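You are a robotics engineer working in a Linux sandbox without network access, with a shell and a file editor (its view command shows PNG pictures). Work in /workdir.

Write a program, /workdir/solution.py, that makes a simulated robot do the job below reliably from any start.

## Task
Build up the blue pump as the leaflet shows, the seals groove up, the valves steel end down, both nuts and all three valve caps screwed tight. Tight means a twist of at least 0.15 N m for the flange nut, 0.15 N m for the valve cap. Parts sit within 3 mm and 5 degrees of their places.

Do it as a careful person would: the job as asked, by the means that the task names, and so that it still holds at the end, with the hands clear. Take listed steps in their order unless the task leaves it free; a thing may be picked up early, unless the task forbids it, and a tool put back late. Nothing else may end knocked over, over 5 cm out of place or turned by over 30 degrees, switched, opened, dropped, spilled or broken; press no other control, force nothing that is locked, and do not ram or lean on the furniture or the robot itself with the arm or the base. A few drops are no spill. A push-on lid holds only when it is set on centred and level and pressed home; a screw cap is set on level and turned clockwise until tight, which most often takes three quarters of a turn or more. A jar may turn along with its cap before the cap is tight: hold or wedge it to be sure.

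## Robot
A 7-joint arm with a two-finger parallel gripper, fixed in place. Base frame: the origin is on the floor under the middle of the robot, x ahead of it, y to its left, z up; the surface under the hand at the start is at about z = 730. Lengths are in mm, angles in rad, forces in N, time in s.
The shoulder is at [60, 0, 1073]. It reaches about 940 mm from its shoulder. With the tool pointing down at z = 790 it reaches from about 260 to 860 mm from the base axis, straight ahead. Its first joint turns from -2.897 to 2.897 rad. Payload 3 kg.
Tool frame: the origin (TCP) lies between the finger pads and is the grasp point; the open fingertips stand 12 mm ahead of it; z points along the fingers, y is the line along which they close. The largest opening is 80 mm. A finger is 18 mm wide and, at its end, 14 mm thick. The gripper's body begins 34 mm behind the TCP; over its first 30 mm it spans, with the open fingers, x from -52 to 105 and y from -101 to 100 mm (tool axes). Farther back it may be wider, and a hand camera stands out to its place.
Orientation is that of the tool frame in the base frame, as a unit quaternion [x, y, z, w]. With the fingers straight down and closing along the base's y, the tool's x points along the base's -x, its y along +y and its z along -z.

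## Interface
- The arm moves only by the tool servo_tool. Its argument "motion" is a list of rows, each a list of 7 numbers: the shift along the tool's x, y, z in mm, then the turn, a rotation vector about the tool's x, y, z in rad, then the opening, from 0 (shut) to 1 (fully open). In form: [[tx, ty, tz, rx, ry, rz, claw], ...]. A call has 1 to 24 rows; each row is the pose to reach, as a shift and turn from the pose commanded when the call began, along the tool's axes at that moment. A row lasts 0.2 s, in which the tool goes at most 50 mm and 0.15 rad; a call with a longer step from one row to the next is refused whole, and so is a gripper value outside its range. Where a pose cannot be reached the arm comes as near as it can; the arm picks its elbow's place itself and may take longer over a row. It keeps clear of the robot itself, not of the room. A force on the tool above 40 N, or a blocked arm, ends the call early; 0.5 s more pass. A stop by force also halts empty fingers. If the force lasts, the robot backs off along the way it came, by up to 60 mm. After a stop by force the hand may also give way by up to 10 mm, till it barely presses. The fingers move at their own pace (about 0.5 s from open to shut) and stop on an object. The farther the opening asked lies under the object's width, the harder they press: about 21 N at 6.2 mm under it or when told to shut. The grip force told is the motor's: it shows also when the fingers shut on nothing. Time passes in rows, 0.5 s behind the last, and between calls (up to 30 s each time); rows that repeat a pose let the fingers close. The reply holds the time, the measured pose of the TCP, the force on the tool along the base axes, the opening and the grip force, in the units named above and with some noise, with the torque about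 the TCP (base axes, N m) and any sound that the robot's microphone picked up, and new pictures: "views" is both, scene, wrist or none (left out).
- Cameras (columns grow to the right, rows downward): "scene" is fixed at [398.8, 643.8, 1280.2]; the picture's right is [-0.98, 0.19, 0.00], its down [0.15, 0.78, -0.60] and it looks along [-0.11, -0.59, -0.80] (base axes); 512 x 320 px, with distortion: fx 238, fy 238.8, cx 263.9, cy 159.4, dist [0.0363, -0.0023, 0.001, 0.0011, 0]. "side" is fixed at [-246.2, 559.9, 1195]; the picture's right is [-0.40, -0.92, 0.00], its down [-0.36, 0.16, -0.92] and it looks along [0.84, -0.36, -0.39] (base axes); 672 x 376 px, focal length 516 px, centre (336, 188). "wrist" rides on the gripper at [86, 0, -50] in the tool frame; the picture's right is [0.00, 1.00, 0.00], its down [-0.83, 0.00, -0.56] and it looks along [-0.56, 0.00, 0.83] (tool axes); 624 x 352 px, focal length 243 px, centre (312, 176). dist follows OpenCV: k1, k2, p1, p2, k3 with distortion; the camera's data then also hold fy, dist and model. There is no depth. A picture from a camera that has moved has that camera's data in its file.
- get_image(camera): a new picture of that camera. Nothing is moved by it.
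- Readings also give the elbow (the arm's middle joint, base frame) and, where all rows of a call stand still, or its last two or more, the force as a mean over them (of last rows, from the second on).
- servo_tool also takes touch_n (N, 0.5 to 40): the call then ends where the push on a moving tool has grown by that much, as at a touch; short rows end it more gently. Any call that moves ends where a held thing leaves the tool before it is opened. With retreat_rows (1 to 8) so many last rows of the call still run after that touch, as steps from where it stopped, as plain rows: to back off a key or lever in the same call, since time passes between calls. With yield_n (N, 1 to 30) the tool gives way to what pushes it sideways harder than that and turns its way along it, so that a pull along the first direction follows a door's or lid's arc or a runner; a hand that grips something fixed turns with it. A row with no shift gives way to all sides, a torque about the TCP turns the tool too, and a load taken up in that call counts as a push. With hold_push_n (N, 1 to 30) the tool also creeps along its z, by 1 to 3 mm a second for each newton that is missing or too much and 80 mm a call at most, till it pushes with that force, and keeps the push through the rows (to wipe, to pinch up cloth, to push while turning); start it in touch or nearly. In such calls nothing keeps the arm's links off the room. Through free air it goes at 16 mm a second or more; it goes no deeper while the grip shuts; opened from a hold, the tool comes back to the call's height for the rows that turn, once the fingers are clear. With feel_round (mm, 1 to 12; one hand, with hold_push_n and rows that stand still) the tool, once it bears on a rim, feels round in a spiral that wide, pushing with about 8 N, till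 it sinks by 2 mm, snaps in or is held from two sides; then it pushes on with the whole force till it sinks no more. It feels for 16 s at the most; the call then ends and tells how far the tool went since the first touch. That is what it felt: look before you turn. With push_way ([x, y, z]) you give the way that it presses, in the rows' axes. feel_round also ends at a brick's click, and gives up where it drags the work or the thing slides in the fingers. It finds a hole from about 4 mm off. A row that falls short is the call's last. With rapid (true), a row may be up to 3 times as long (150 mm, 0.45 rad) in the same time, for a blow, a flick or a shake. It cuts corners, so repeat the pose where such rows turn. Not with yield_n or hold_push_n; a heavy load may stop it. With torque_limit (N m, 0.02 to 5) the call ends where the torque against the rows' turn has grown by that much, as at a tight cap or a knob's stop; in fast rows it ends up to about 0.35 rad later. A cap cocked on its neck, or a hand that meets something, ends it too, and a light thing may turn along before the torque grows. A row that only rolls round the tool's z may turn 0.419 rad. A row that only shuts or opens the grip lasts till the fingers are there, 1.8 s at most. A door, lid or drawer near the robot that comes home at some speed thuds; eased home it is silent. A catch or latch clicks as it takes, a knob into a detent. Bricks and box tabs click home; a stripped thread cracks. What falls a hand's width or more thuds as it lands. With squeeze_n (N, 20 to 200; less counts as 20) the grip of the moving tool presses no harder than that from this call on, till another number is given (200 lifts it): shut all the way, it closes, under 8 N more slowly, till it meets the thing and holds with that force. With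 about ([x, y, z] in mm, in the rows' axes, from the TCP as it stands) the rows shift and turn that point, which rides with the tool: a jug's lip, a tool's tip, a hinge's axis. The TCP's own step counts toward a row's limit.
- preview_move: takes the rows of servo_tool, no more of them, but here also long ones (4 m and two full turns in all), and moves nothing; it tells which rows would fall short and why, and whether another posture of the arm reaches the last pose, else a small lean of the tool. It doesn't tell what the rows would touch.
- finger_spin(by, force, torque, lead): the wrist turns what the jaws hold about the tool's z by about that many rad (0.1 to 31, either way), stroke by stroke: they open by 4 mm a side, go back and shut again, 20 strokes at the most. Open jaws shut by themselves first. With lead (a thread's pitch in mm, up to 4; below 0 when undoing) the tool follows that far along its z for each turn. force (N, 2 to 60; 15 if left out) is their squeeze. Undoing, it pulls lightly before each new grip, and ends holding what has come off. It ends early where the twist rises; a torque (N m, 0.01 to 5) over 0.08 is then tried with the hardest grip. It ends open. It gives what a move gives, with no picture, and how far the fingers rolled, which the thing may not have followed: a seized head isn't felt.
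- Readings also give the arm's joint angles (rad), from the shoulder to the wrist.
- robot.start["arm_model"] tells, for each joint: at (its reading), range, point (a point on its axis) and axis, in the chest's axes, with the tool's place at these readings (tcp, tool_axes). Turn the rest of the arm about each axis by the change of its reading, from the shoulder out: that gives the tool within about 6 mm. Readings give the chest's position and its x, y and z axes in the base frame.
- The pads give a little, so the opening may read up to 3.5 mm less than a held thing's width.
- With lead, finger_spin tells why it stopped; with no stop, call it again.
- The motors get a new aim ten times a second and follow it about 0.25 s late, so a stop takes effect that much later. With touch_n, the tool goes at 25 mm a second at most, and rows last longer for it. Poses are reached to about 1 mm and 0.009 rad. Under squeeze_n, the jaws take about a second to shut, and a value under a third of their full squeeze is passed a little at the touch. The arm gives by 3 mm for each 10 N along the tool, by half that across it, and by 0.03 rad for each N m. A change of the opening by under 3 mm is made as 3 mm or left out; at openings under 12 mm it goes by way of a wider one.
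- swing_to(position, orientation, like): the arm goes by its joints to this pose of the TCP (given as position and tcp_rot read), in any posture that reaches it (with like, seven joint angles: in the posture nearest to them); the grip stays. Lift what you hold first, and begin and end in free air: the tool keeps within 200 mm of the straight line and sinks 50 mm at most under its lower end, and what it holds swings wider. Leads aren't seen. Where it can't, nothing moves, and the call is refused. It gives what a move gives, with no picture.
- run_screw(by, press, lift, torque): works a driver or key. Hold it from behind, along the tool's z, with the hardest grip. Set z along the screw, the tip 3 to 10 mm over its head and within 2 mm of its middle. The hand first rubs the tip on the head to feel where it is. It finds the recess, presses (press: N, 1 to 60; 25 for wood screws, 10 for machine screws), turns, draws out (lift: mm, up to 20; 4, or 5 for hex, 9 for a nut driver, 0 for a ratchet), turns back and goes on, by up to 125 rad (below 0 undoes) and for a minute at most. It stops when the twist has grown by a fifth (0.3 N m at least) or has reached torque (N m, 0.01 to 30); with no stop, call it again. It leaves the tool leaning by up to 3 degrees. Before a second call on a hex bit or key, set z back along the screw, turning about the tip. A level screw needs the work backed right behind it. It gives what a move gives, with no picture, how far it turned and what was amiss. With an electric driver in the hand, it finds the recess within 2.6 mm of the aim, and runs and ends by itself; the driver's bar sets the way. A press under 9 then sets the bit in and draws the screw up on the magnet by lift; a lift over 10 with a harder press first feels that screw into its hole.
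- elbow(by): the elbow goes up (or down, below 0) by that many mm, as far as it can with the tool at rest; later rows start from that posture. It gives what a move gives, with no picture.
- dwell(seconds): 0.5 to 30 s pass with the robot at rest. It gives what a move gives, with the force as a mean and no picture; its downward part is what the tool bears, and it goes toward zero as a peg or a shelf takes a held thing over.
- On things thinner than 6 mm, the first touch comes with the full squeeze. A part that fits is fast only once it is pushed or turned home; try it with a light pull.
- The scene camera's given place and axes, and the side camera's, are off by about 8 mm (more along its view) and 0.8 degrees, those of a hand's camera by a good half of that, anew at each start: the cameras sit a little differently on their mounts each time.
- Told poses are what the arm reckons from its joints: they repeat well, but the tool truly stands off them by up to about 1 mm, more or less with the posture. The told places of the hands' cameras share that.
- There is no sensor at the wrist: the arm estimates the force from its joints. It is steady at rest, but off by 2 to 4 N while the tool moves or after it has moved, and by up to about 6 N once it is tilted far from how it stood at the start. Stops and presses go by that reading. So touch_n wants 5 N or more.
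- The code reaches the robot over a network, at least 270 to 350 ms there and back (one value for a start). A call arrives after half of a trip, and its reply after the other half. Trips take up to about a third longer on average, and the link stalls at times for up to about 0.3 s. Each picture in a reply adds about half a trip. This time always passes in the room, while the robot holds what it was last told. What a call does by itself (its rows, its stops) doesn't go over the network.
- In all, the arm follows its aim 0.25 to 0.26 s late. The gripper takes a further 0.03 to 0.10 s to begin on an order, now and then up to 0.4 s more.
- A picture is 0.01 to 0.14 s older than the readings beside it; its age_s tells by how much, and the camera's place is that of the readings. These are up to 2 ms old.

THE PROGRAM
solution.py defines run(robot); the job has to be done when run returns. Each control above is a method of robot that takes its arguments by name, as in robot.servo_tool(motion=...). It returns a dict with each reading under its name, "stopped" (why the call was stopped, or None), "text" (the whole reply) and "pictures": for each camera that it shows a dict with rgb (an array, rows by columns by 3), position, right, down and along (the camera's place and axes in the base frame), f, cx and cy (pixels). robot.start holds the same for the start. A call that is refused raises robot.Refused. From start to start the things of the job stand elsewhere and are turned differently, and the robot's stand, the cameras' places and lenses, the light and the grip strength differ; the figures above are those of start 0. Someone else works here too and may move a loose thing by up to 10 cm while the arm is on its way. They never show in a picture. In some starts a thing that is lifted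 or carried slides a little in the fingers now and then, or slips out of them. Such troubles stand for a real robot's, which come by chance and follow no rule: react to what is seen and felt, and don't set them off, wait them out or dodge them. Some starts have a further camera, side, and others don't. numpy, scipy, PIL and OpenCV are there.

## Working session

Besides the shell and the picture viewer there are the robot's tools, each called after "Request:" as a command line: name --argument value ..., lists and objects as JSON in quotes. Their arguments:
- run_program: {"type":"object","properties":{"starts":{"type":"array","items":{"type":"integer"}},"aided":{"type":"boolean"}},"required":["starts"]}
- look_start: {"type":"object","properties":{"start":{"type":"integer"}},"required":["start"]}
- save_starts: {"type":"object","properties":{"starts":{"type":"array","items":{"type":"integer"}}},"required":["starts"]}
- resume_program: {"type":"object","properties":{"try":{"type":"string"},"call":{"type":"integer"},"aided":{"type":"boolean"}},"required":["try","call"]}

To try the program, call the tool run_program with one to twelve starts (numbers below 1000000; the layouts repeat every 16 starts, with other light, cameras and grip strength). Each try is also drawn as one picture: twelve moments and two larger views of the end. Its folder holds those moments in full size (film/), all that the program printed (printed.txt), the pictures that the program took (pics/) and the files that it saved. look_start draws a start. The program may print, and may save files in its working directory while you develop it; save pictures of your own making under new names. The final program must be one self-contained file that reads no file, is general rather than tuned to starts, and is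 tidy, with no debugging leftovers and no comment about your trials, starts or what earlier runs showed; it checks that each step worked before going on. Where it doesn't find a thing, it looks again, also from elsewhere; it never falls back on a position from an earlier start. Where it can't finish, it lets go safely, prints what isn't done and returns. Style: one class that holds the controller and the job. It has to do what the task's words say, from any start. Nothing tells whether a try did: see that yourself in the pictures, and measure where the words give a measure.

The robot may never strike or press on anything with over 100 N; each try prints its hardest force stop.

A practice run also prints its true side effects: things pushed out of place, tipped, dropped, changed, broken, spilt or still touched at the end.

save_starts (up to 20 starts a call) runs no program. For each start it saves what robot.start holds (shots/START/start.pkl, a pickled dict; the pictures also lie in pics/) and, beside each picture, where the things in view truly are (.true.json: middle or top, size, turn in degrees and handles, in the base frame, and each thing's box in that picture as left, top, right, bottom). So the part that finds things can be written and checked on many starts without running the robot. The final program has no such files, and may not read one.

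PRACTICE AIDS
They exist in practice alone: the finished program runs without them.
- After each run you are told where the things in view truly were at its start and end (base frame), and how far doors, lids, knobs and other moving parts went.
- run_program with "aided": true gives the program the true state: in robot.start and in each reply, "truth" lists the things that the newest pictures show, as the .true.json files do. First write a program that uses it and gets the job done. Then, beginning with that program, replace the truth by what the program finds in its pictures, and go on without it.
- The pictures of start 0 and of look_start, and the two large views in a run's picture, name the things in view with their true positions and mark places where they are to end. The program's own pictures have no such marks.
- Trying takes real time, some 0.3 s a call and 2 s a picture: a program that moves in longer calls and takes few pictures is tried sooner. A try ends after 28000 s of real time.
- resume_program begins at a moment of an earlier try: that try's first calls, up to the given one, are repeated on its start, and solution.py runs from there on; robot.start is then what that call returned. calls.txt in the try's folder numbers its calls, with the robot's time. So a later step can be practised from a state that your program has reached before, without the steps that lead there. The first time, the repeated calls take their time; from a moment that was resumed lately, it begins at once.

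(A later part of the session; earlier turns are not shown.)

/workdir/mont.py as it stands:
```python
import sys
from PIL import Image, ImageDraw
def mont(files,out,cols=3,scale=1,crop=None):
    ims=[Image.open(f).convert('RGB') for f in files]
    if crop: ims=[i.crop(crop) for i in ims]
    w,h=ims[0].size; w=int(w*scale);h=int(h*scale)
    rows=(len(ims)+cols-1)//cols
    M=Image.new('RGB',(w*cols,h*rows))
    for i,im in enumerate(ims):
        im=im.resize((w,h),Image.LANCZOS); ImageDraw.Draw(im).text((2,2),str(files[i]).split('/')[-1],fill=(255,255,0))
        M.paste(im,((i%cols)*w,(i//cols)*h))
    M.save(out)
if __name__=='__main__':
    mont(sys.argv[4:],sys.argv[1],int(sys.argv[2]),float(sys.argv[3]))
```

Request:
run_program --starts '[0,1,2,3,4,5,6,8]' --aided true

```text
start 0: the program ran to its end; ended at 37 s after 15 calls; force stops 0; side effects: none; picture: runs/005_start0/film.png
truly, at the start (base frame, mm): alloy pump head middle [457.0, 164.0, 755.0], turned -46.0 degrees; hollow dowel middle [700.0, 425.0, 736.0], turned 68.0 degrees; hollow dowel middle [496.0, 572.0, 736.0], turned 25.0 degrees; seal retainer middle [376.0, 527.0, 735.0], turned 139.0 degrees; cup seal middle [410.0, 332.0, 734.0], turned 84.0 degrees; cage valve middle [583.0, 69.0, 742.0], turned 85.0 degrees; seal retainer middle [649.0, 455.0, 735.0], turned -154.0 degrees; cup seal middle [449.0, 431.0, 734.0], turned -127.0 degrees; cage valve middle [576.0, 180.0, 742.0], turned -40.0 degrees; seal retainer middle [467.0, 278.0, 735.0], turned -30.0 degrees; cup seal middle [534.0, 522.0, 734.0], turned -101.0 degrees; cage valve middle [717.0, 342.0, 742.0], turned 15.0 degrees; flange nut middle [750.0, 303.0, 737.0], turned 44.0 degrees;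 flange nut middle [771.0, 248.0, 737.0], turned -51.0 degrees; valve cap middle [613.0, 14.0, 739.0], turned 90.0 degrees; valve cap middle [689.0, 112.0, 739.0], turned -22.0 degrees
truly, at the end (base frame, mm): alloy pump head middle [457.0, 164.0, 755.0], turned -46.0 degrees; hollow dowel middle [700.0, 425.0, 736.0], turned 68.0 degrees; hollow dowel middle [496.0, 572.0, 736.0], turned 25.0 degrees; seal retainer middle [376.0, 527.0, 735.0], turned 139.0 degrees; cup seal middle [410.0, 332.0, 734.0], turned 84.0 degrees; seal retainer middle [649.0, 455.0, 735.0], turned -154.0 degrees; cup seal middle [449.0, 431.0, 734.0], turned -127.0 degrees; cage valve middle [576.0, 180.0, 742.0], turned -40.0 degrees; seal retainer middle [467.0, 278.0, 735.0], turned -30.0 degrees; cup seal middle [534.0, 522.0, 734.0], turned -101.0 degrees; cage valve middle [717.0, 342.0, 742.0], turned 15.0 degrees; flange nut middle [750.0, 303.0, 737.0], turned 44.0 degrees; flange nut middle [771.0, 248.0, 737.0], turned -51.0 degrees; valve cap middle [613.0, 14.0, 739.0], turned 90.0 degrees; valve cap middle [689.0, 112.0, 739.0], turned -22.0 degrees; valve cap middle [794.0, 168.0, 739.0], turned 164.0 degrees
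{'name': 'alloy pump head', 'centre': [457.0, 164.0, 755.0], 'size': [210.0, 48.0, 49.0], 'yaw': -46.0, 'tilt': 0, 'foot_top_z': [730.0, 779.0]}
look [ 554.8  299.8 1091. ] [555.1, 299.8, 1090.8] [-0.379, 0.913, -0.056, -0.137] [0.759, 0.272, -0.22, 1.623, -0.012, 1.541, -0.246]
look [653.  115.2 974.7] [653.0, 114.9, 974.9] [-0.376, 0.905, -0.075, -0.184] [0.56, 0.494, -0.368, 1.632, -0.044, 1.382, -0.567]
look [766.2 228.3 974.7] [747.9, 210.2, 973.9] [-0.376, 0.905, -0.075, -0.183] [0.431, 1.143, -0.281, 0.489, 0.066, 1.878, -0.511]
look [624.7 369.7 974.7] [606.3, 351.4, 974.6] [-0.376, 0.905, -0.075, -0.184] [0.757, 0.682, -0.232, 1.293, 0.054, 1.571, -0.25]
look [483.3 511.2 974.7] [464.6, 493.0, 974.3] [-0.376, 0.905, -0.075, -0.184] [0.96, 0.632, -0.119, 1.36, 0.096, 1.553, 0.042]
look [370.2 398.  974.7] [351.3, 379.7, 974.1] [-0.376, 0.905, -0.075, -0.184] [1.0, 0.141, -0.103, 2.103, 0.059, 1.295, 0.08]
look [511.6 256.6 974.7] [492.6, 237.9, 974.5] [-0.376, 0.905, -0.075, -0.184] [0.845, 0.185, -0.319, 2.056, -0.045, 1.297, -0.246]
look [612.2 357.2 922.5] [593.4, 339.8, 922.0] [-0.369, 0.89, -0.103, -0.248] [0.768, 0.796, -0.25, 1.248, 0.052, 1.649, -0.253]
look [554.7 299.7 950.9] [535.5, 281.3, 950.0] [-0.383, 0.924, -0.002, -0.001] [0.803, 0.178, -0.272, 2.185, 0.063, 0.789, -0.297]
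look [589.9 287.5 950.9] [571.7, 269.4, 949.8] [0.746, -0.666, -0.001, 0.003] [0.656, 0.243, -0.178, 2.086, 0.058, 0.822, -1.239]
look [581.2 362.6 924.3] [562.2, 344.7, 923.7] [0.724, -0.644, 0.185, 0.162] [0.937, 0.522, -0.257, 1.738, -0.309, 1.194, -0.834]
look [617.6 326.2 924.3] [599.2, 308.6, 924.0] [0.057, 0.968, 0.014, -0.246] [0.735, 0.675, -0.384, 1.48, 0.464, 1.504, 0.346]
look [542.5 334.9 950.9] [523.6, 316.9, 950.3] [0.058, 0.998, -0.001, 0.0] [1.112, 0.223, -0.524, 2.15, 0.152, 0.806, 0.609]
look [554.7 299.7 950.9] [536.1, 281.5, 950.3] [-0.383, 0.924, 0.001, -0.001] [0.953, 0.19, -0.426, 2.18, 0.113, 0.794, -0.33]

start 1: the program ran to its end; ended at 37 s after 15 calls; force stops 0; side effects: none; picture: runs/005_start1/film.png
truly, at the start (base frame, mm): alloy pump head middle [484.0, -130.0, 755.0], turned 79.0 degrees; hollow dowel middle [572.0, 179.0, 736.0], turned 87.0 degrees; hollow dowel middle [471.0, 7.0, 736.0], turned -151.0 degrees; seal retainer middle [492.0, 94.0, 735.0], turned -165.0 degrees; cup seal middle [397.0, -13.0, 734.0], turned -1.0 degrees; cage valve middle [637.0, -318.0, 742.0], turned -132.0 degrees; seal retainer middle [400.0, 221.0, 735.0], turned -44.0 degrees; cup seal middle [713.0, 252.0, 734.0], turned 155.0 degrees; cage valve middle [662.0, -228.0, 742.0], turned -175.0 degrees; seal retainer middle [685.0, 79.0, 735.0], turned 40.0 degrees; cup seal middle [618.0, 194.0, 734.0], turned 13.0 degrees; cage valve middle [706.0, -166.0, 742.0], turned -68.0 degrees; flange nut middle [775.0, -242.0, 737.0], turned -50.0 degrees; flange nut middle [705.0, -10.0, 737.0], turned -148.0 degrees; valve cap middle [489.0, -274.0, 739.0], turned 167.0 degrees; valve cap middle [609.0, -255.0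, 739.0], turned -133.0 degrees
truly, at the end (base frame, mm): alloy pump head middle [484.0, -130.0, 755.0], turned 79.0 degrees; hollow dowel middle [572.0, 179.0, 736.0], turned 87.0 degrees; hollow dowel middle [471.0, 7.0, 736.0], turned -151.0 degrees; seal retainer middle [492.0, 94.0, 735.0], turned -165.0 degrees; cup seal middle [397.0, -13.0, 734.0], turned -1.0 degrees; cage valve middle [637.0, -318.0, 742.0], turned -132.0 degrees; seal retainer middle [400.0, 221.0, 735.0], turned -44.0 degrees; cup seal middle [713.0, 252.0, 734.0], turned 155.0 degrees; cage valve middle [662.0, -228.0, 742.0], turned -175.0 degrees; seal retainer middle [685.0, 79.0, 735.0], turned 40.0 degrees; cup seal middle [618.0, 194.0, 734.0], turned 13.0 degrees; cage valve middle [706.0, -166.0, 742.0], turned -68.0 degrees; flange nut middle [775.0, -242.0, 737.0], turned -50.0 degrees; flange nut middle [705.0, -10.0, 737.0], turned -148.0 degrees; valve cap middle [489.0, -274.0, 739.0], turned 167.0 degrees; valve cap middle [609.0, -255.0, 739.0], turned -133.0 degrees
{'name': 'alloy pump head', 'centre': [484.0, -130.0, 755.0], 'size': [210.0, 48.0, 49.0], 'yaw': 79.0, 'tilt': 0, 'foot_top_z': [730.0, 779.0]}
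look [ 547.3  -55.  1091. ] [547.3, -54.5, 1091.0] [-0.002, 0.989, -0.001, -0.15] [0.075, -0.003, -0.175, 1.977, -0.033, 1.466, -0.094]
look [ 486.2 -255.   974.7] [486.0, -255.6, 974.7] [-0.002, 0.981, 0.0, -0.196] [-0.136, 0.171, -0.353, 2.082, -0.133, 1.251, -0.433]
look [ 646.2 -255.   974.7] [645.6, -254.9, 974.8] [-0.002, 0.98, 0.0, -0.197] [-0.159, 0.621, -0.279, 1.405, 0.003, 1.497, -0.421]
look [646.2 -55.  974.7] [646.0, -55.1, 974.6] [-0.001, 0.98, 0.002, -0.199] [0.063, 0.464, -0.175, 1.635, 0.038, 1.447, -0.122]
look [646.2 145.  974.7] [646.1, 144.8, 974.9] [-0.001, 0.98, 0.002, -0.199] [0.255, 0.503, -0.049, 1.567, 0.106, 1.464, 0.173]
look [486.2 145.  974.7] [486.4, 144.4, 974.2] [-0.001, 0.98, 0.002, -0.199] [0.298, 0.054, -0.017, 2.22, 0.117, 1.253, 0.222]
look [486.2 -55.  974.7] [486.3, -55.2, 974.4] [-0.001, 0.98, 0.002, -0.199] [0.093, 0.007, -0.204, 2.279, -0.042, 1.255, -0.093]
look [628.5 -55.  922.5] [628.6, -55.2, 921.9] [0.0, 0.962, -0.002, -0.271] [0.108, 0.585, -0.229, 1.599, 0.059, 1.518, -0.14]
look [547.2 -55.  950.9] [547.3, -55.1, 950.9] [0.001, 1.0, 0.001, 0.0] [0.145, 0.007, -0.257, 2.403, 0.005, 0.733, -0.115]
look [563.4 -88.5 950.9] [563.5, -89.0, 951.2] [-0.434, 0.901, -0.001, 0.001] [0.087, 0.061, -0.262, 2.335, 0.021, 0.745, -1.087]
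look [610.4 -29.3 924.3] [609.9, -29.1, 924.5] [-0.421, 0.873, -0.107, -0.222] [0.258, 0.382, -0.216, 1.936, -0.311, 1.187, -0.684]
look [610.4 -80.7 924.3] [610.3, -80.8, 924.0] [0.421, 0.872, 0.106, -0.224] [0.112, 0.461, -0.398, 1.831, 0.463, 1.347, 0.405]
look [563.4 -21.5 950.9] [563.5, -21.1, 950.6] [0.435, 0.9, -0.001, 0.002] [0.387, 0.045, -0.429, 2.36, 0.026, 0.738, 0.841]
look [547.2 -55.  950.9] [546.6, -55.0, 950.8] [-0.002, 1.0, 0.002, 0.0] [0.321, 0.005, -0.435, 2.405, 0.009, 0.731, -0.122]

start 2: the program ran to its end; ended at 38 s after 15 calls; force stops 0; side effects: none; picture: runs/005_start2/film.png
truly, at the start (base frame, mm): alloy pump head middle [336.0, -422.0, 755.0], turned 62.0 degrees; hollow dowel middle [620.0, -505.0, 736.0], turned 34.0 degrees; hollow dowel middle [441.0, -273.0, 736.0], turned -43.0 degrees; seal retainer middle [444.0, -600.0, 735.0], turned -122.0 degrees; cup seal middle [475.0, -147.0, 734.0], turned 62.0 degrees; cage valve middle [239.0, -390.0, 742.0], turned -163.0 degrees; seal retainer middle [723.0, -527.0, 735.0], turned -122.0 degrees; cup seal middle [559.0, -478.0, 734.0], turned 42.0 degrees; cage valve middle [233.0, -631.0, 742.0], turned -140.0 degrees; seal retainer middle [496.0, -523.0, 735.0], turned 70.0 degrees; cup seal middle [582.0, -412.0, 734.0], turned -46.0 degrees; cage valve middle [326.0, -689.0, 742.0], turned -80.0 degrees; flange nut middle [517.0, -592.0, 737.0], turned -62.0 degrees; flange nut middle [142.0, -692.0, 737.0], turned 78.0 degrees; valve cap middle [305.0, -328.0, 739.0], turned 5.0 degrees; valve cap middle [235.0, -717.0, 739.0], turned 170.0 degrees
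truly, at the end (base frame, mm): alloy pump head middle [336.0, -422.0, 755.0], turned 62.0 degrees; hollow dowel middle [620.0, -505.0, 736.0], turned 34.0 degrees; hollow dowel middle [441.0, -273.0, 736.0], turned -43.0 degrees; seal retainer middle [444.0, -600.0, 735.0], turned -122.0 degrees; cup seal middle [475.0, -147.0, 734.0], turned 62.0 degrees; cage valve middle [239.0, -390.0, 742.0], turned -163.0 degrees; seal retainer middle [723.0, -527.0, 735.0], turned -122.0 degrees; cup seal middle [559.0, -478.0, 734.0], turned 42.0 degrees; cage valve middle [233.0, -631.0, 742.0], turned -140.0 degrees; seal retainer middle [496.0, -523.0, 735.0], turned 70.0 degrees; cup seal middle [582.0, -412.0, 734.0], turned -46.0 degrees; cage valve middle [326.0, -689.0, 742.0], turned -80.0 degrees; flange nut middle [517.0, -592.0, 737.0], turned -62.0 degrees; flange nut middle [142.0, -692.0, 737.0], turned 78.0 degrees; valve cap middle [305.0, -328.0, 739.0], turned 5.0 degrees; valve cap middle [235.0, -717.0, 739.0], turned 170.0 degrees
{'name': 'alloy pump head', 'centre': [336.0, -422.0, 755.0], 'size': [210.0, 48.0, 49.0], 'yaw': 62.0, 'tilt': 0, 'foot_top_z': [730.0, 779.0]}
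look [ 409.8 -484.8 1091. ] [409.7, -484.9, 1091.3] [0.378, 0.914, 0.057, -0.137] [-0.178, 0.51, -0.965, 1.51, 0.311, 1.621, -0.382]
look [ 225.2 -583.   974.7] [225.2, -583.4, 974.2] [0.375, 0.905, 0.075, -0.185] [-0.497, 0.719, -0.958, 1.588, 0.335, 1.457, -0.733]
look [ 338.3 -696.2  974.7] [313.1, -670.6, 974.4] [0.374, 0.906, 0.074, -0.184] [-0.988, 1.213, -0.709, 0.443, 0.456, 1.932, -0.525]
look [ 479.7 -554.7  974.7] [454.2, -528.6, 974.7] [0.373, 0.906, 0.075, -0.185] [-0.504, 0.813, -0.639, 1.204, 0.337, 1.646, -0.33]
look [ 621.2 -413.3  974.7] [595.6, -387.4, 974.4] [0.375, 0.906, 0.076, -0.183] [-0.272, 0.803, -0.583, 1.19, 0.407, 1.665, -0.051]
look [ 508.  -300.2  974.7] [482.3, -273.9, 974.0] [0.374, 0.906, 0.076, -0.183] [0.072, 0.271, -0.714, 2.009, 0.23, 1.339, 0.024]
look [ 366.6 -441.6  974.7] [340.9, -416.2, 974.4] [0.374, 0.906, 0.076, -0.183] [-0.166, 0.295, -0.838, 2.016, 0.129, 1.323, -0.297]
look [ 467.2 -542.2  922.5] [441.4, -516.5, 922.1] [0.369, 0.889, 0.105, -0.25] [-0.529, 0.935, -0.634, 1.141, 0.349, 1.742, -0.335]
look [ 409.7 -484.7  950.9] [384.0, -459.2, 950.8] [0.381, 0.925, -0.001, -0.001] [-0.129, 0.291, -0.848, 2.143, 0.293, 0.826, -0.379]
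look [ 397.5 -519.9  950.9] [371.6, -494.4, 950.6] [-0.058, 0.998, -0.002, 0.0] [-0.356, 0.321, -0.681, 2.061, 0.269, 0.843, -1.307]
look [ 472.6 -511.2  924.3] [447.2, -485.7, 924.2] [-0.056, 0.967, -0.015, -0.249] [-0.199, 0.693, -0.721, 1.651, 0.024, 1.23, -0.986]
look [ 436.2 -547.6  924.3] [411.0, -521.9, 924.0] [0.723, 0.646, 0.182, -0.166] [-0.501, 0.822, -0.789, 1.435, 0.745, 1.618, 0.272]
look [ 444.9 -472.5  950.9] [419.2, -447.2, 951.0] [0.746, 0.666, 0.0, 0.0] [0.159, 0.478, -1.115, 2.08, 0.55, 0.915, 0.419]
look [ 409.7 -484.7  950.9] [383.9, -459.2, 950.7] [0.382, 0.924, 0.0, 0.001] [-0.014, 0.337, -0.972, 2.14, 0.375, 0.843, -0.431]

start 3: the program ran to its end; ended at 38 s after 15 calls; force stops 0; side effects: none; picture: runs/005_start3/film.png
truly, at the start (base frame, mm): alloy pump head middle [390.0, 189.0, 755.0], turned 149.0 degrees; hollow dowel middle [621.0, 352.0, 736.0], turned -18.0 degrees; hollow dowel middle [565.0, 392.0, 736.0], turned -132.0 degrees; seal retainer middle [292.0, 361.0, 735.0], turned 112.0 degrees; cup seal middle [218.0, 385.0, 734.0], turned -40.0 degrees; cage valve middle [579.0, 123.0, 742.0], turned -60.0 degrees; seal retainer middle [534.0, 460.0, 735.0], turned 120.0 degrees; cup seal middle [388.0, 434.0, 734.0], turned 52.0 degrees; cage valve middle [560.0, 166.0, 742.0], turned -34.0 degrees; seal retainer middle [421.0, 498.0, 735.0], turned -174.0 degrees; cup seal middle [432.0, 617.0, 734.0], turned 57.0 degrees; cage valve middle [671.0, 277.0, 742.0], turned -24.0 degrees; flange nut middle [762.0, 246.0, 737.0], turned 129.0 degrees; flange nut middle [606.0, 435.0, 737.0], turned -133.0 degrees; valve cap middle [479.0, 65.0, 739.0], turned -70.0 degrees; valve cap middle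 [499.0, 217.0, 739.0], turned -134.0 degrees
truly, at the end (base frame, mm): alloy pump head middle [390.0, 189.0, 755.0], turned 149.0 degrees; hollow dowel middle [621.0, 352.0, 736.0], turned -18.0 degrees; hollow dowel middle [565.0, 392.0, 736.0], turned -132.0 degrees; seal retainer middle [292.0, 361.0, 735.0], turned 112.0 degrees; cup seal middle [218.0, 385.0, 734.0], turned -40.0 degrees; cage valve middle [579.0, 123.0, 742.0], turned -60.0 degrees; seal retainer middle [534.0, 460.0, 735.0], turned 120.0 degrees; cup seal middle [388.0, 434.0, 734.0], turned 52.0 degrees; cage valve middle [560.0, 166.0, 742.0], turned -34.0 degrees; seal retainer middle [421.0, 498.0, 735.0], turned -174.0 degrees; cup seal middle [432.0, 617.0, 734.0], turned 57.0 degrees; cage valve middle [671.0, 277.0, 742.0], turned -24.0 degrees; flange nut middle [762.0, 246.0, 737.0], turned 129.0 degrees; flange nut middle [606.0, 435.0, 737.0], turned -133.0 degrees; valve cap middle [479.0, 65.0, 739.0], turned -70.0 degrees; valve cap middle [499.0, 217.0, 739.0], turned -134.0 degrees
{'name': 'alloy pump head', 'centre': [390.0, 189.0, 755.0], 'size': [210.0, 48.0, 49.0], 'yaw': 149.0, 'tilt': 0, 'foot_top_z': [730.0, 779.0]}
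look [ 499.8  304.8 1091. ] [499.3, 305.1, 1090.2] [-0.381, 0.912, -0.057, -0.139] [0.44, 0.134, 0.195, 1.808, -0.07, 1.501, -0.136]
look [598.  120.2 974.7] [598.2, 120.1, 974.5] [-0.374, 0.906, -0.075, -0.182] [0.246, 0.314, 0.04, 1.866, -0.204, 1.321, -0.412]
look [711.2 233.3 974.7] [711.4, 233.6, 974.3] [-0.375, 0.906, -0.075, -0.182] [0.353, 0.845, 0.066, 1.002, -0.194, 1.669, -0.361]
look [569.7 374.7 974.7] [569.2, 374.4, 974.3] [-0.374, 0.906, -0.075, -0.182] [0.529, 0.609, 0.162, 1.401, -0.133, 1.534, -0.072]
look [428.3 516.2 974.7] [428.2, 516.1, 974.1] [-0.374, 0.906, -0.075, -0.182] [0.737, 0.625, 0.262, 1.395, -0.077, 1.532, 0.216]
look [315.2 403.  974.7] [315.2, 403.0, 974.1] [-0.375, 0.905, -0.076, -0.183] [0.674, 0.14, 0.312, 2.115, 0.038, 1.285, 0.188]
look [456.6 261.6 974.7] [456.5, 261.6, 974.0] [-0.375, 0.905, -0.076, -0.183] [0.469, 0.131, 0.143, 2.121, -0.089, 1.288, -0.127]
look [557.2 362.2 922.5] [556.7, 361.9, 922.1] [-0.367, 0.89, -0.104, -0.25] [0.574, 0.719, 0.108, 1.356, -0.129, 1.616, -0.077]
look [499.7 304.7 950.9] [499.6, 304.5, 950.2] [-0.382, 0.924, -0.001, 0.0] [0.468, 0.124, 0.14, 2.25, -0.028, 0.768, -0.155]
look [534.9 292.5 950.9] [535.0, 292.6, 950.8] [0.747, -0.665, 0.0, 0.001] [0.365, 0.187, 0.19, 2.164, -0.051, 0.796, -1.1]
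look [526.2 367.6 924.3] [526.1, 367.6, 924.1] [0.722, -0.645, 0.187, 0.166] [0.646, 0.489, 0.155, 1.763, -0.48, 1.271, -0.654]
look [562.6 331.2 924.3] [562.9, 331.5, 924.0] [0.057, 0.967, 0.014, -0.247] [0.49, 0.567, 0.007, 1.614, 0.279, 1.388, 0.504]
look [487.5 339.9 950.9] [487.4, 339.5, 950.4] [0.058, 0.998, -0.001, 0.0] [0.686, 0.154, -0.014, 2.21, 0.0, 0.78, 0.787]
look [499.7 304.7 950.9] [499.5, 305.0, 950.1] [-0.384, 0.924, 0.0, -0.001] [0.574, 0.126, 0.033, 2.248, -0.005, 0.771, -0.176]

start 4: the program ran to its end; ended at 38 s after 15 calls; force stops 0; side effects: none; picture: runs/005_start4/film.png
truly, at the start (base frame, mm): alloy pump head middle [396.0, 318.0, 755.0], turned 122.0 degrees; hollow dowel middle [252.0, 416.0, 736.0], turned 127.0 degrees; hollow dowel middle [330.0, 658.0, 736.0], turned 168.0 degrees; seal retainer middle [179.0, 390.0, 735.0], turned -42.0 degrees; cup seal middle [326.0, 243.0, 734.0], turned 125.0 degrees; cage valve middle [487.0, 69.0, 742.0], turned -158.0 degrees; seal retainer middle [480.0, 544.0, 735.0], turned 160.0 degrees; cup seal middle [512.0, 480.0, 734.0], turned -98.0 degrees; cage valve middle [442.0, 143.0, 742.0], turned -130.0 degrees; seal retainer middle [333.0, 521.0, 735.0], turned 14.0 degrees; cup seal middle [388.0, 601.0, 734.0], turned -88.0 degrees; cage valve middle [633.0, 290.0, 742.0], turned -38.0 degrees; flange nut middle [769.0, 303.0, 737.0], turned -59.0 degrees; flange nut middle [705.0, 285.0, 737.0], turned 131.0 degrees; valve cap middle [386.0, 194.0, 739.0], turned -123.0 degrees; valve cap middle [558.0, 53.0, 739.0], turned 10.0 degrees
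truly, at the end (base frame, mm): alloy pump head middle [396.0, 318.0, 755.0], turned 122.0 degrees; hollow dowel middle [252.0, 416.0, 736.0], turned 127.0 degrees; hollow dowel middle [330.0, 658.0, 736.0], turned 168.0 degrees; seal retainer middle [179.0, 390.0, 735.0], turned -42.0 degrees; cup seal middle [326.0, 243.0, 734.0], turned 125.0 degrees; cage valve middle [487.0, 69.0, 742.0], turned -158.0 degrees; seal retainer middle [480.0, 544.0, 735.0], turned 160.0 degrees; cup seal middle [512.0, 480.0, 734.0], turned -98.0 degrees; cage valve middle [442.0, 143.0, 742.0], turned -130.0 degrees; seal retainer middle [333.0, 521.0, 735.0], turned 14.0 degrees; cup seal middle [388.0, 601.0, 734.0], turned -88.0 degrees; cage valve middle [633.0, 290.0, 742.0], turned -38.0 degrees; flange nut middle [769.0, 303.0, 737.0], turned -59.0 degrees; flange nut middle [705.0, 285.0, 737.0], turned 131.0 degrees; valve cap middle [386.0, 194.0, 739.0], turned -123.0 degrees; valve cap middle [558.0, 53.0, 739.0], turned 10.0 degrees
{'name': 'alloy pump head', 'centre': [396.0, 318.0, 755.0], 'size': [210.0, 48.0, 49.0], 'yaw': 122.0, 'tilt': 0, 'foot_top_z': [730.0, 779.0]}
look [ 469.8  344.8 1091. ] [469.7, 344.3, 1090.8] [-0.378, 0.914, -0.058, -0.139] [1.011, 0.143, -0.321, 1.801, 0.014, 1.506, -0.103]
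look [568.  160.2 974.7] [568.6, 160.5, 974.4] [-0.377, 0.905, -0.077, -0.182] [0.85, 0.309, -0.529, 1.929, -0.026, 1.3, -0.463]
look [681.2 273.3 974.7] [681.0, 273.7, 974.9] [-0.377, 0.905, -0.077, -0.182] [0.703, 0.82, -0.41, 1.103, 0.133, 1.634, -0.445]
look [539.7 414.7 974.7] [539.8, 415.5, 974.6] [-0.376, 0.905, -0.076, -0.183] [0.995, 0.648, -0.372, 1.377, 0.168, 1.553, -0.175]
look [398.3 556.2 974.7] [398.2, 556.4, 974.3] [-0.375, 0.906, -0.076, -0.183] [1.199, 0.693, -0.29, 1.283, 0.243, 1.59, 0.106]
look [285.2 443.  974.7] [285.6, 442.9, 974.5] [-0.376, 0.905, -0.076, -0.183] [1.328, 0.19, -0.278, 2.046, 0.157, 1.304, 0.187]
look [426.6 301.6 974.7] [427.2, 302.0, 974.8] [-0.376, 0.905, -0.076, -0.183] [1.105, 0.143, -0.415, 2.115, 0.017, 1.293, -0.113]
look [527.2 402.2 922.5] [527.3, 402.4, 922.3] [-0.369, 0.889, -0.105, -0.248] [0.997, 0.763, -0.386, 1.335, 0.183, 1.634, -0.188]
look [469.7 344.7 950.9] [469.9, 345.0, 950.5] [-0.383, 0.924, 0.0, 0.0] [1.147, 0.14, -0.45, 2.246, 0.087, 0.77, -0.147]
look [504.9 332.5 950.9] [505.3, 333.1, 950.5] [0.747, -0.665, -0.001, -0.002] [1.052, 0.194, -0.417, 2.175, 0.115, 0.789, -1.126]
look [496.2 407.6 924.3] [496.1, 408.3, 924.5] [0.723, -0.645, 0.187, 0.163] [1.208, 0.541, -0.405, 1.731, -0.182, 1.243, -0.775]
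look [532.6 371.2 924.3] [533.3, 371.2, 924.3] [0.057, 0.967, 0.015, -0.246] [1.016, 0.623, -0.548, 1.625, 0.588, 1.454, 0.389]
look [457.5 379.9 950.9] [457.5, 380.5, 950.7] [0.056, 0.998, 0.0, -0.001] [1.482, 0.218, -0.73, 2.19, 0.206, 0.798, 0.731]
look [469.7 344.7 950.9] [469.8, 344.9, 950.6] [-0.384, 0.924, 0.001, 0.0] [1.321, 0.155, -0.627, 2.246, 0.133, 0.775, -0.182]

start 5: the program ran to its end; ended at 37 s after 15 calls; force stops 0; side effects: none; picture: runs/005_start5/film.png
truly, at the start (base frame, mm): alloy pump head middle [490.0, -95.0, 755.0], turned -75.0 degrees; hollow dowel middle [468.0, 138.0, 736.0], turned -140.0 degrees; hollow dowel middle [404.0, -21.0, 736.0], turned -105.0 degrees; seal retainer middle [702.0, -211.0, 735.0], turned 141.0 degrees; cup seal middle [417.0, 94.0, 734.0], turned 138.0 degrees; cage valve middle [516.0, -381.0, 742.0], turned -74.0 degrees; seal retainer middle [397.0, 34.0, 735.0], turned -119.0 degrees; cup seal middle [678.0, -88.0, 734.0], turned 15.0 degrees; cage valve middle [582.0, -378.0, 742.0], turned -93.0 degrees; seal retainer middle [557.0, 105.0, 735.0], turned -111.0 degrees; cup seal middle [649.0, -7.0, 734.0], turned -89.0 degrees; cage valve middle [533.0, -344.0, 742.0], turned 151.0 degrees; flange nut middle [682.0, -286.0, 737.0], turned -27.0 degrees; flange nut middle [697.0, -382.0, 737.0], turned 79.0 degrees; valve cap middle [416.0, -366.0, 739.0], turned 51.0 degrees; valve cap middle [639.0, -386.0, 739.0], turned -73.0 degrees
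truly, at the end (base frame, mm): alloy pump head middle [490.0, -95.0, 755.0], turned -75.0 degrees; hollow dowel middle [468.0, 138.0, 736.0], turned -140.0 degrees; hollow dowel middle [404.0, -21.0, 736.0], turned -105.0 degrees; seal retainer middle [702.0, -211.0, 735.0], turned 141.0 degrees; cup seal middle [417.0, 94.0, 734.0], turned 138.0 degrees; cage valve middle [516.0, -381.0, 742.0], turned -74.0 degrees; seal retainer middle [397.0, 34.0, 735.0], turned -119.0 degrees; cup seal middle [678.0, -88.0, 734.0], turned 15.0 degrees; cage valve middle [582.0, -378.0, 742.0], turned -93.0 degrees; seal retainer middle [557.0, 105.0, 735.0], turned -111.0 degrees; cup seal middle [649.0, -7.0, 734.0], turned -89.0 degrees; cage valve middle [533.0, -344.0, 742.0], turned 151.0 degrees; flange nut middle [682.0, -286.0, 737.0], turned -27.0 degrees; flange nut middle [697.0, -382.0, 737.0], turned 79.0 degrees; valve cap middle [416.0, -366.0, 739.0], turned 51.0 degrees; valve cap middle [639.0, -386.0, 739.0], turned -73.0 degrees
{'name': 'alloy pump head', 'centre': [490.0, -95.0, 755.0], 'size': [210.0, 48.0, 49.0], 'yaw': -75.0, 'tilt': 0, 'foot_top_z': [730.0, 779.0]}
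look [ 542.3 -160.  1091. ] [542.6, -159.8, 1090.7] [0.002, 0.989, 0.0, -0.149] [-0.351, 0.042, 0.065, 1.923, -0.086, 1.463, -0.262]
look [ 481.2 -360.   974.7] [480.8, -360.1, 974.6] [0.001, 0.98, -0.001, -0.198] [-0.529, 0.305, -0.112, 1.885, -0.211, 1.281, -0.546]
look [ 641.2 -360.   974.7] [641.3, -360.2, 974.7] [0.001, 0.98, -0.001, -0.198] [-0.456, 0.777, -0.068, 1.122, -0.145, 1.593, -0.489]
look [ 641.2 -160.   974.7] [641.2, -160.0, 974.7] [0.001, 0.98, -0.001, -0.198] [-0.279, 0.496, 0.051, 1.578, -0.115, 1.457, -0.194]
look [641.2  40.  974.7] [641.5, 40.3, 975.1] [0.001, 0.98, -0.001, -0.198] [-0.075, 0.445, 0.161, 1.663, -0.038, 1.438, 0.098]
look [481.2  40.  974.7] [481.4, 39.8, 974.6] [0.001, 0.98, -0.001, -0.198] [-0.089, -0.012, 0.171, 2.3, 0.033, 1.25, 0.065]
look [ 481.2 -160.   974.7] [481.1, -160.2, 974.6] [0.001, 0.98, -0.001, -0.198] [-0.279, 0.051, -0.035, 2.224, -0.127, 1.25, -0.251]
look [ 623.5 -160.   922.5] [623.5, -160.7, 922.2] [0.001, 0.962, -0.001, -0.271] [-0.225, 0.609, -0.012, 1.541, -0.117, 1.529, -0.199]
look [ 542.2 -160.   950.9] [541.8, -160.2, 951.3] [0.0, 1.0, -0.001, -0.001] [-0.305, 0.052, -0.014, 2.344, -0.002, 0.747, -0.319]
look [ 558.4 -193.5  950.9] [558.1, -193.7, 951.0] [-0.436, 0.9, 0.001, -0.002] [-0.368, 0.124, -0.002, 2.248, -0.003, 0.775, -1.269]
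look [ 605.4 -134.3  924.3] [605.7, -134.7, 924.4] [-0.419, 0.874, -0.108, -0.221] [-0.162, 0.37, 0.045, 1.95, -0.48, 1.147, -0.742]
look [ 605.4 -185.7  924.3] [605.9, -186.3, 923.9] [0.423, 0.873, 0.107, -0.221] [-0.295, 0.513, -0.126, 1.702, 0.29, 1.389, 0.363]
look [ 558.4 -126.5  950.9] [558.4, -126.4, 951.0] [0.435, 0.9, 0.0, 0.0] [-0.106, 0.07, -0.141, 2.321, 0.014, 0.75, 0.644]
look [ 542.2 -160.   950.9] [541.9, -159.7, 950.6] [0.002, 1.0, 0.002, 0.0] [-0.176, 0.054, -0.145, 2.344, 0.016, 0.747, -0.328]

start 6: the program ran to its end; ended at 37 s after 15 calls; force stops 0; side effects: none; picture: runs/005_start6/film.png
truly, at the start (base frame, mm): alloy pump head middle [430.0, -301.0, 755.0], turned -137.0 degrees; hollow dowel middle [672.0, -353.0, 736.0], turned 158.0 degrees; hollow dowel middle [611.0, -365.0, 736.0], turned 168.0 degrees; seal retainer middle [380.0, -243.0, 735.0], turned 56.0 degrees; cup seal middle [579.0, -279.0, 734.0], turned 130.0 degrees; cage valve middle [288.0, -395.0, 742.0], turned -103.0 degrees; seal retainer middle [169.0, -440.0, 735.0], turned 126.0 degrees; cup seal middle [593.0, -513.0, 734.0], turned -82.0 degrees; cage valve middle [297.0, -628.0, 742.0], turned -118.0 degrees; seal retainer middle [532.0, -559.0, 735.0], turned -113.0 degrees; cup seal middle [720.0, -455.0, 734.0], turned 108.0 degrees; cage valve middle [431.0, -646.0, 742.0], turned -75.0 degrees; flange nut middle [235.0, -601.0, 737.0], turned -84.0 degrees; flange nut middle [331.0, -692.0, 737.0], turned 110.0 degrees; valve cap middle [295.0, -477.0, 739.0], turned -98.0 degrees; valve cap middle [195.0, -553.0, 739.0], turned -134.0 degrees
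truly, at the end (base frame, mm): alloy pump head middle [430.0, -301.0, 755.0], turned -137.0 degrees; hollow dowel middle [672.0, -353.0, 736.0], turned 158.0 degrees; hollow dowel middle [611.0, -365.0, 736.0], turned 168.0 degrees; seal retainer middle [380.0, -243.0, 735.0], turned 56.0 degrees; cup seal middle [579.0, -279.0, 734.0], turned 130.0 degrees; cage valve middle [288.0, -395.0, 742.0], turned -103.0 degrees; seal retainer middle [169.0, -440.0, 735.0], turned 126.0 degrees; cup seal middle [593.0, -513.0, 734.0], turned -82.0 degrees; cage valve middle [297.0, -628.0, 742.0], turned -118.0 degrees; seal retainer middle [532.0, -559.0, 735.0], turned -113.0 degrees; cup seal middle [720.0, -455.0, 734.0], turned 108.0 degrees; cage valve middle [431.0, -646.0, 742.0], turned -75.0 degrees; flange nut middle [235.0, -601.0, 737.0], turned -84.0 degrees; flange nut middle [331.0, -692.0, 737.0], turned 110.0 degrees; valve cap middle [295.0, -477.0, 739.0], turned -98.0 degrees; valve cap middle [195.0, -553.0, 739.0], turned -134.0 degrees
{'name': 'alloy pump head', 'centre': [430.0, -301.0, 755.0], 'size': [210.0, 48.0, 49.0], 'yaw': -137.0, 'tilt': 0, 'foot_top_z': [730.0, 779.0]}
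look [ 419.8 -389.8 1091. ] [419.6, -390.2, 1090.8] [0.379, 0.913, 0.06, -0.139] [-0.426, 0.133, -0.419, 1.819, 0.038, 1.504, -0.072]
look [ 235.2 -488.   974.7] [235.2, -488.1, 974.8] [0.373, 0.906, 0.075, -0.185] [-0.641, 0.274, -0.567, 1.979, -0.023, 1.297, -0.426]
look [ 348.3 -601.2  974.7] [347.9, -601.2, 974.5] [0.373, 0.906, 0.075, -0.185] [-0.787, 0.784, -0.464, 1.187, 0.164, 1.609, -0.435]
look [ 489.7 -459.7  974.7] [489.6, -459.6, 974.7] [0.374, 0.906, 0.076, -0.184] [-0.522, 0.634, -0.394, 1.407, 0.187, 1.548, -0.15]
look [ 631.2 -318.3  974.7] [630.9, -318.0, 974.5] [0.374, 0.906, 0.076, -0.184] [-0.34, 0.702, -0.288, 1.267, 0.257, 1.597, 0.138]
look [ 518.  -205.2  974.7] [518.2, -204.9, 974.1] [0.374, 0.906, 0.076, -0.184] [-0.182, 0.204, -0.297, 2.03, 0.182, 1.307, 0.218]
look [ 376.6 -346.6  974.7] [375.9, -346.5, 974.2] [0.374, 0.906, 0.076, -0.184] [-0.37, 0.131, -0.466, 2.136, 0.037, 1.29, -0.079]
look [ 477.2 -447.2  922.5] [477.4, -447.3, 922.4] [0.367, 0.89, 0.104, -0.249] [-0.527, 0.749, -0.398, 1.365, 0.208, 1.627, -0.168]
look [ 419.7 -389.7  950.9] [419.7, -389.3, 950.5] [0.384, 0.923, -0.001, 0.001] [-0.344, 0.124, -0.483, 2.269, 0.08, 0.761, -0.094]
look [ 407.5 -424.9  950.9] [407.8, -424.9, 950.7] [-0.058, 0.998, 0.0, 0.001] [-0.466, 0.175, -0.424, 2.199, 0.103, 0.785, -1.073]
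look [ 482.6 -416.2  924.3] [482.6, -416.3, 923.9] [-0.055, 0.967, -0.015, -0.247] [-0.314, 0.541, -0.417, 1.737, -0.161, 1.253, -0.75]
look [ 446.2 -452.6  924.3] [446.2, -452.4, 924.5] [0.724, 0.644, 0.184, -0.164] [-0.487, 0.602, -0.576, 1.669, 0.607, 1.435, 0.408]
look [ 454.9 -377.5  950.9] [454.4, -377.1, 950.8] [0.747, 0.665, 0.0, -0.001] [-0.042, 0.204, -0.731, 2.206, 0.192, 0.792, 0.789]
look [ 419.7 -389.7  950.9] [419.9, -389.8, 950.7] [0.383, 0.924, 0.0, 0.0] [-0.169, 0.141, -0.661, 2.264, 0.126, 0.77, -0.131]

start 8: the program ran to its end; ended at 36 s after 15 calls; force stops 0; side effects: none; picture: runs/005_start8/film.png
truly, at the start (base frame, mm): alloy pump head middle [316.0, 345.0, 755.0], turned -66.0 degrees; hollow dowel middle [473.0, 531.0, 736.0], turned 74.0 degrees; hollow dowel middle [379.0, 600.0, 736.0], turned -83.0 degrees; seal retainer middle [296.0, 558.0, 735.0], turned 2.0 degrees; cup seal middle [280.0, 242.0, 734.0], turned 20.0 degrees; cage valve middle [456.0, 194.0, 742.0], turned -56.0 degrees; seal retainer middle [177.0, 463.0, 735.0], turned -155.0 degrees; cup seal middle [541.0, 493.0, 734.0], turned -45.0 degrees; cage valve middle [411.0, 253.0, 742.0], turned -133.0 degrees; seal retainer middle [108.0, 493.0, 735.0], turned -161.0 degrees; cup seal middle [413.0, 540.0, 734.0], turned 3.0 degrees; cage valve middle [580.0, 371.0, 742.0], turned 137.0 degrees; flange nut middle [579.0, 441.0, 737.0], turned -172.0 degrees; flange nut middle [548.0, 263.0, 737.0], turned -146.0 degrees; valve cap middle [419.0, 162.0, 739.0], turned -64.0 degrees; valve cap middle [457.0, 286.0, 739.0], turned -104.0 degrees
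truly, at the end (base frame, mm): alloy pump head middle [316.0, 345.0, 755.0], turned -66.0 degrees; hollow dowel middle [473.0, 531.0, 736.0], turned 74.0 degrees; hollow dowel middle [379.0, 600.0, 736.0], turned -83.0 degrees; seal retainer middle [296.0, 558.0, 735.0], turned 2.0 degrees; cup seal middle [280.0, 242.0, 734.0], turned 20.0 degrees; cage valve middle [456.0, 194.0, 742.0], turned -56.0 degrees; seal retainer middle [177.0, 463.0, 735.0], turned -155.0 degrees; cup seal middle [541.0, 493.0, 734.0], turned -45.0 degrees; cage valve middle [411.0, 253.0, 742.0], turned -133.0 degrees; seal retainer middle [108.0, 493.0, 735.0], turned -161.0 degrees; cup seal middle [413.0, 540.0, 734.0], turned 3.0 degrees; cage valve middle [580.0, 371.0, 742.0], turned 137.0 degrees; flange nut middle [579.0, 441.0, 737.0], turned -172.0 degrees; flange nut middle [548.0, 263.0, 737.0], turned -146.0 degrees; valve cap middle [419.0, 162.0, 739.0], turned -64.0 degrees; valve cap middle [457.0, 286.0, 739.0], turned -104.0 degrees
{'name': 'alloy pump head', 'centre': [316.0, 345.0, 755.0], 'size': [210.0, 48.0, 49.0], 'yaw': -66.0, 'tilt': 0, 'foot_top_z': [730.0, 779.0]}
look [ 409.8  369.8 1091. ] [409.5, 369.9, 1090.9] [-0.378, 0.914, -0.056, -0.137] [0.609, 0.052, 0.206, 1.909, 0.0, 1.478, 0.03]
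look [508.  185.2 974.7] [507.9, 185.3, 974.4] [-0.376, 0.905, -0.075, -0.183] [0.407, 0.145, 0.035, 2.101, -0.141, 1.276, -0.279]
look [621.2 298.3 974.7] [620.7, 297.7, 974.7] [-0.376, 0.905, -0.076, -0.184] [0.469, 0.607, 0.068, 1.4, -0.136, 1.525, -0.223]
look [479.7 439.7 974.7] [479.7, 439.8, 974.7] [-0.375, 0.906, -0.076, -0.184] [0.661, 0.529, 0.18, 1.534, -0.072, 1.487, 0.07]
look [338.3 581.2 974.7] [338.2, 581.4, 974.6] [-0.375, 0.906, -0.076, -0.184] [0.909, 0.651, 0.246, 1.349, -0.016, 1.534, 0.353]
look [225.2 468.  974.7] [225.1, 467.8, 974.3] [-0.375, 0.906, -0.076, -0.183] [0.874, 0.18, 0.314, 2.068, 0.105, 1.272, 0.36]
look [366.6 326.6 974.7] [366.8, 326.6, 974.5] [-0.375, 0.906, -0.076, -0.184] [0.663, 0.058, 0.152, 2.213, 0.003, 1.269, 0.03]
look [467.2 427.2 922.5] [467.1, 427.1, 921.9] [-0.368, 0.889, -0.103, -0.252] [0.693, 0.642, 0.143, 1.492, -0.059, 1.566, 0.065]
look [409.7 369.7 950.9] [409.5, 369.6, 950.8] [-0.382, 0.924, 0.0, 0.002] [0.644, 0.054, 0.169, 2.344, -0.016, 0.742, 0.042]
look [444.9 357.5 950.9] [445.1, 357.3, 950.9] [0.745, -0.667, -0.001, 0.0] [0.565, 0.099, 0.183, 2.283, -0.023, 0.761, -0.918]
look [436.2 432.6 924.3] [436.1, 432.2, 924.2] [0.724, -0.644, 0.187, 0.164] [0.838, 0.464, 0.136, 1.791, -0.398, 1.307, -0.529]
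look [472.6 396.2 924.3] [472.5, 395.8, 924.3] [0.055, 0.967, 0.013, -0.247] [0.67, 0.447, -0.01, 1.813, 0.361, 1.272, 0.597]
look [397.5 404.9 950.9] [397.8, 405.2, 951.2] [0.058, 0.998, 0.001, 0.001] [0.885, 0.103, -0.009, 2.278, 0.002, 0.759, 0.993]
look [409.7 369.7 950.9] [409.5, 369.6, 951.0] [-0.383, 0.924, -0.001, 0.0] [0.798, 0.054, 0.016, 2.34, -0.005, 0.745, 0.031]
```

```bash
cd /workdir; python3 mont.py v/a.png 3 1 $(ls runs/005_start4/pics/*wrist.png | tail -n 14); cat runs/005_start4/pics/000_wrist.json
```

```text
{"position": [43.2, 452.9, 1089.8], "right": [-0.0022, 1.0, 0.0004], "down": [0.8263, 0.0016, 0.5633], "along": [0.5633, 0.0016, -0.8263], "f": 243.4, "cx": 312.0, "cy": 176.0, "age_s": 0.051}
```

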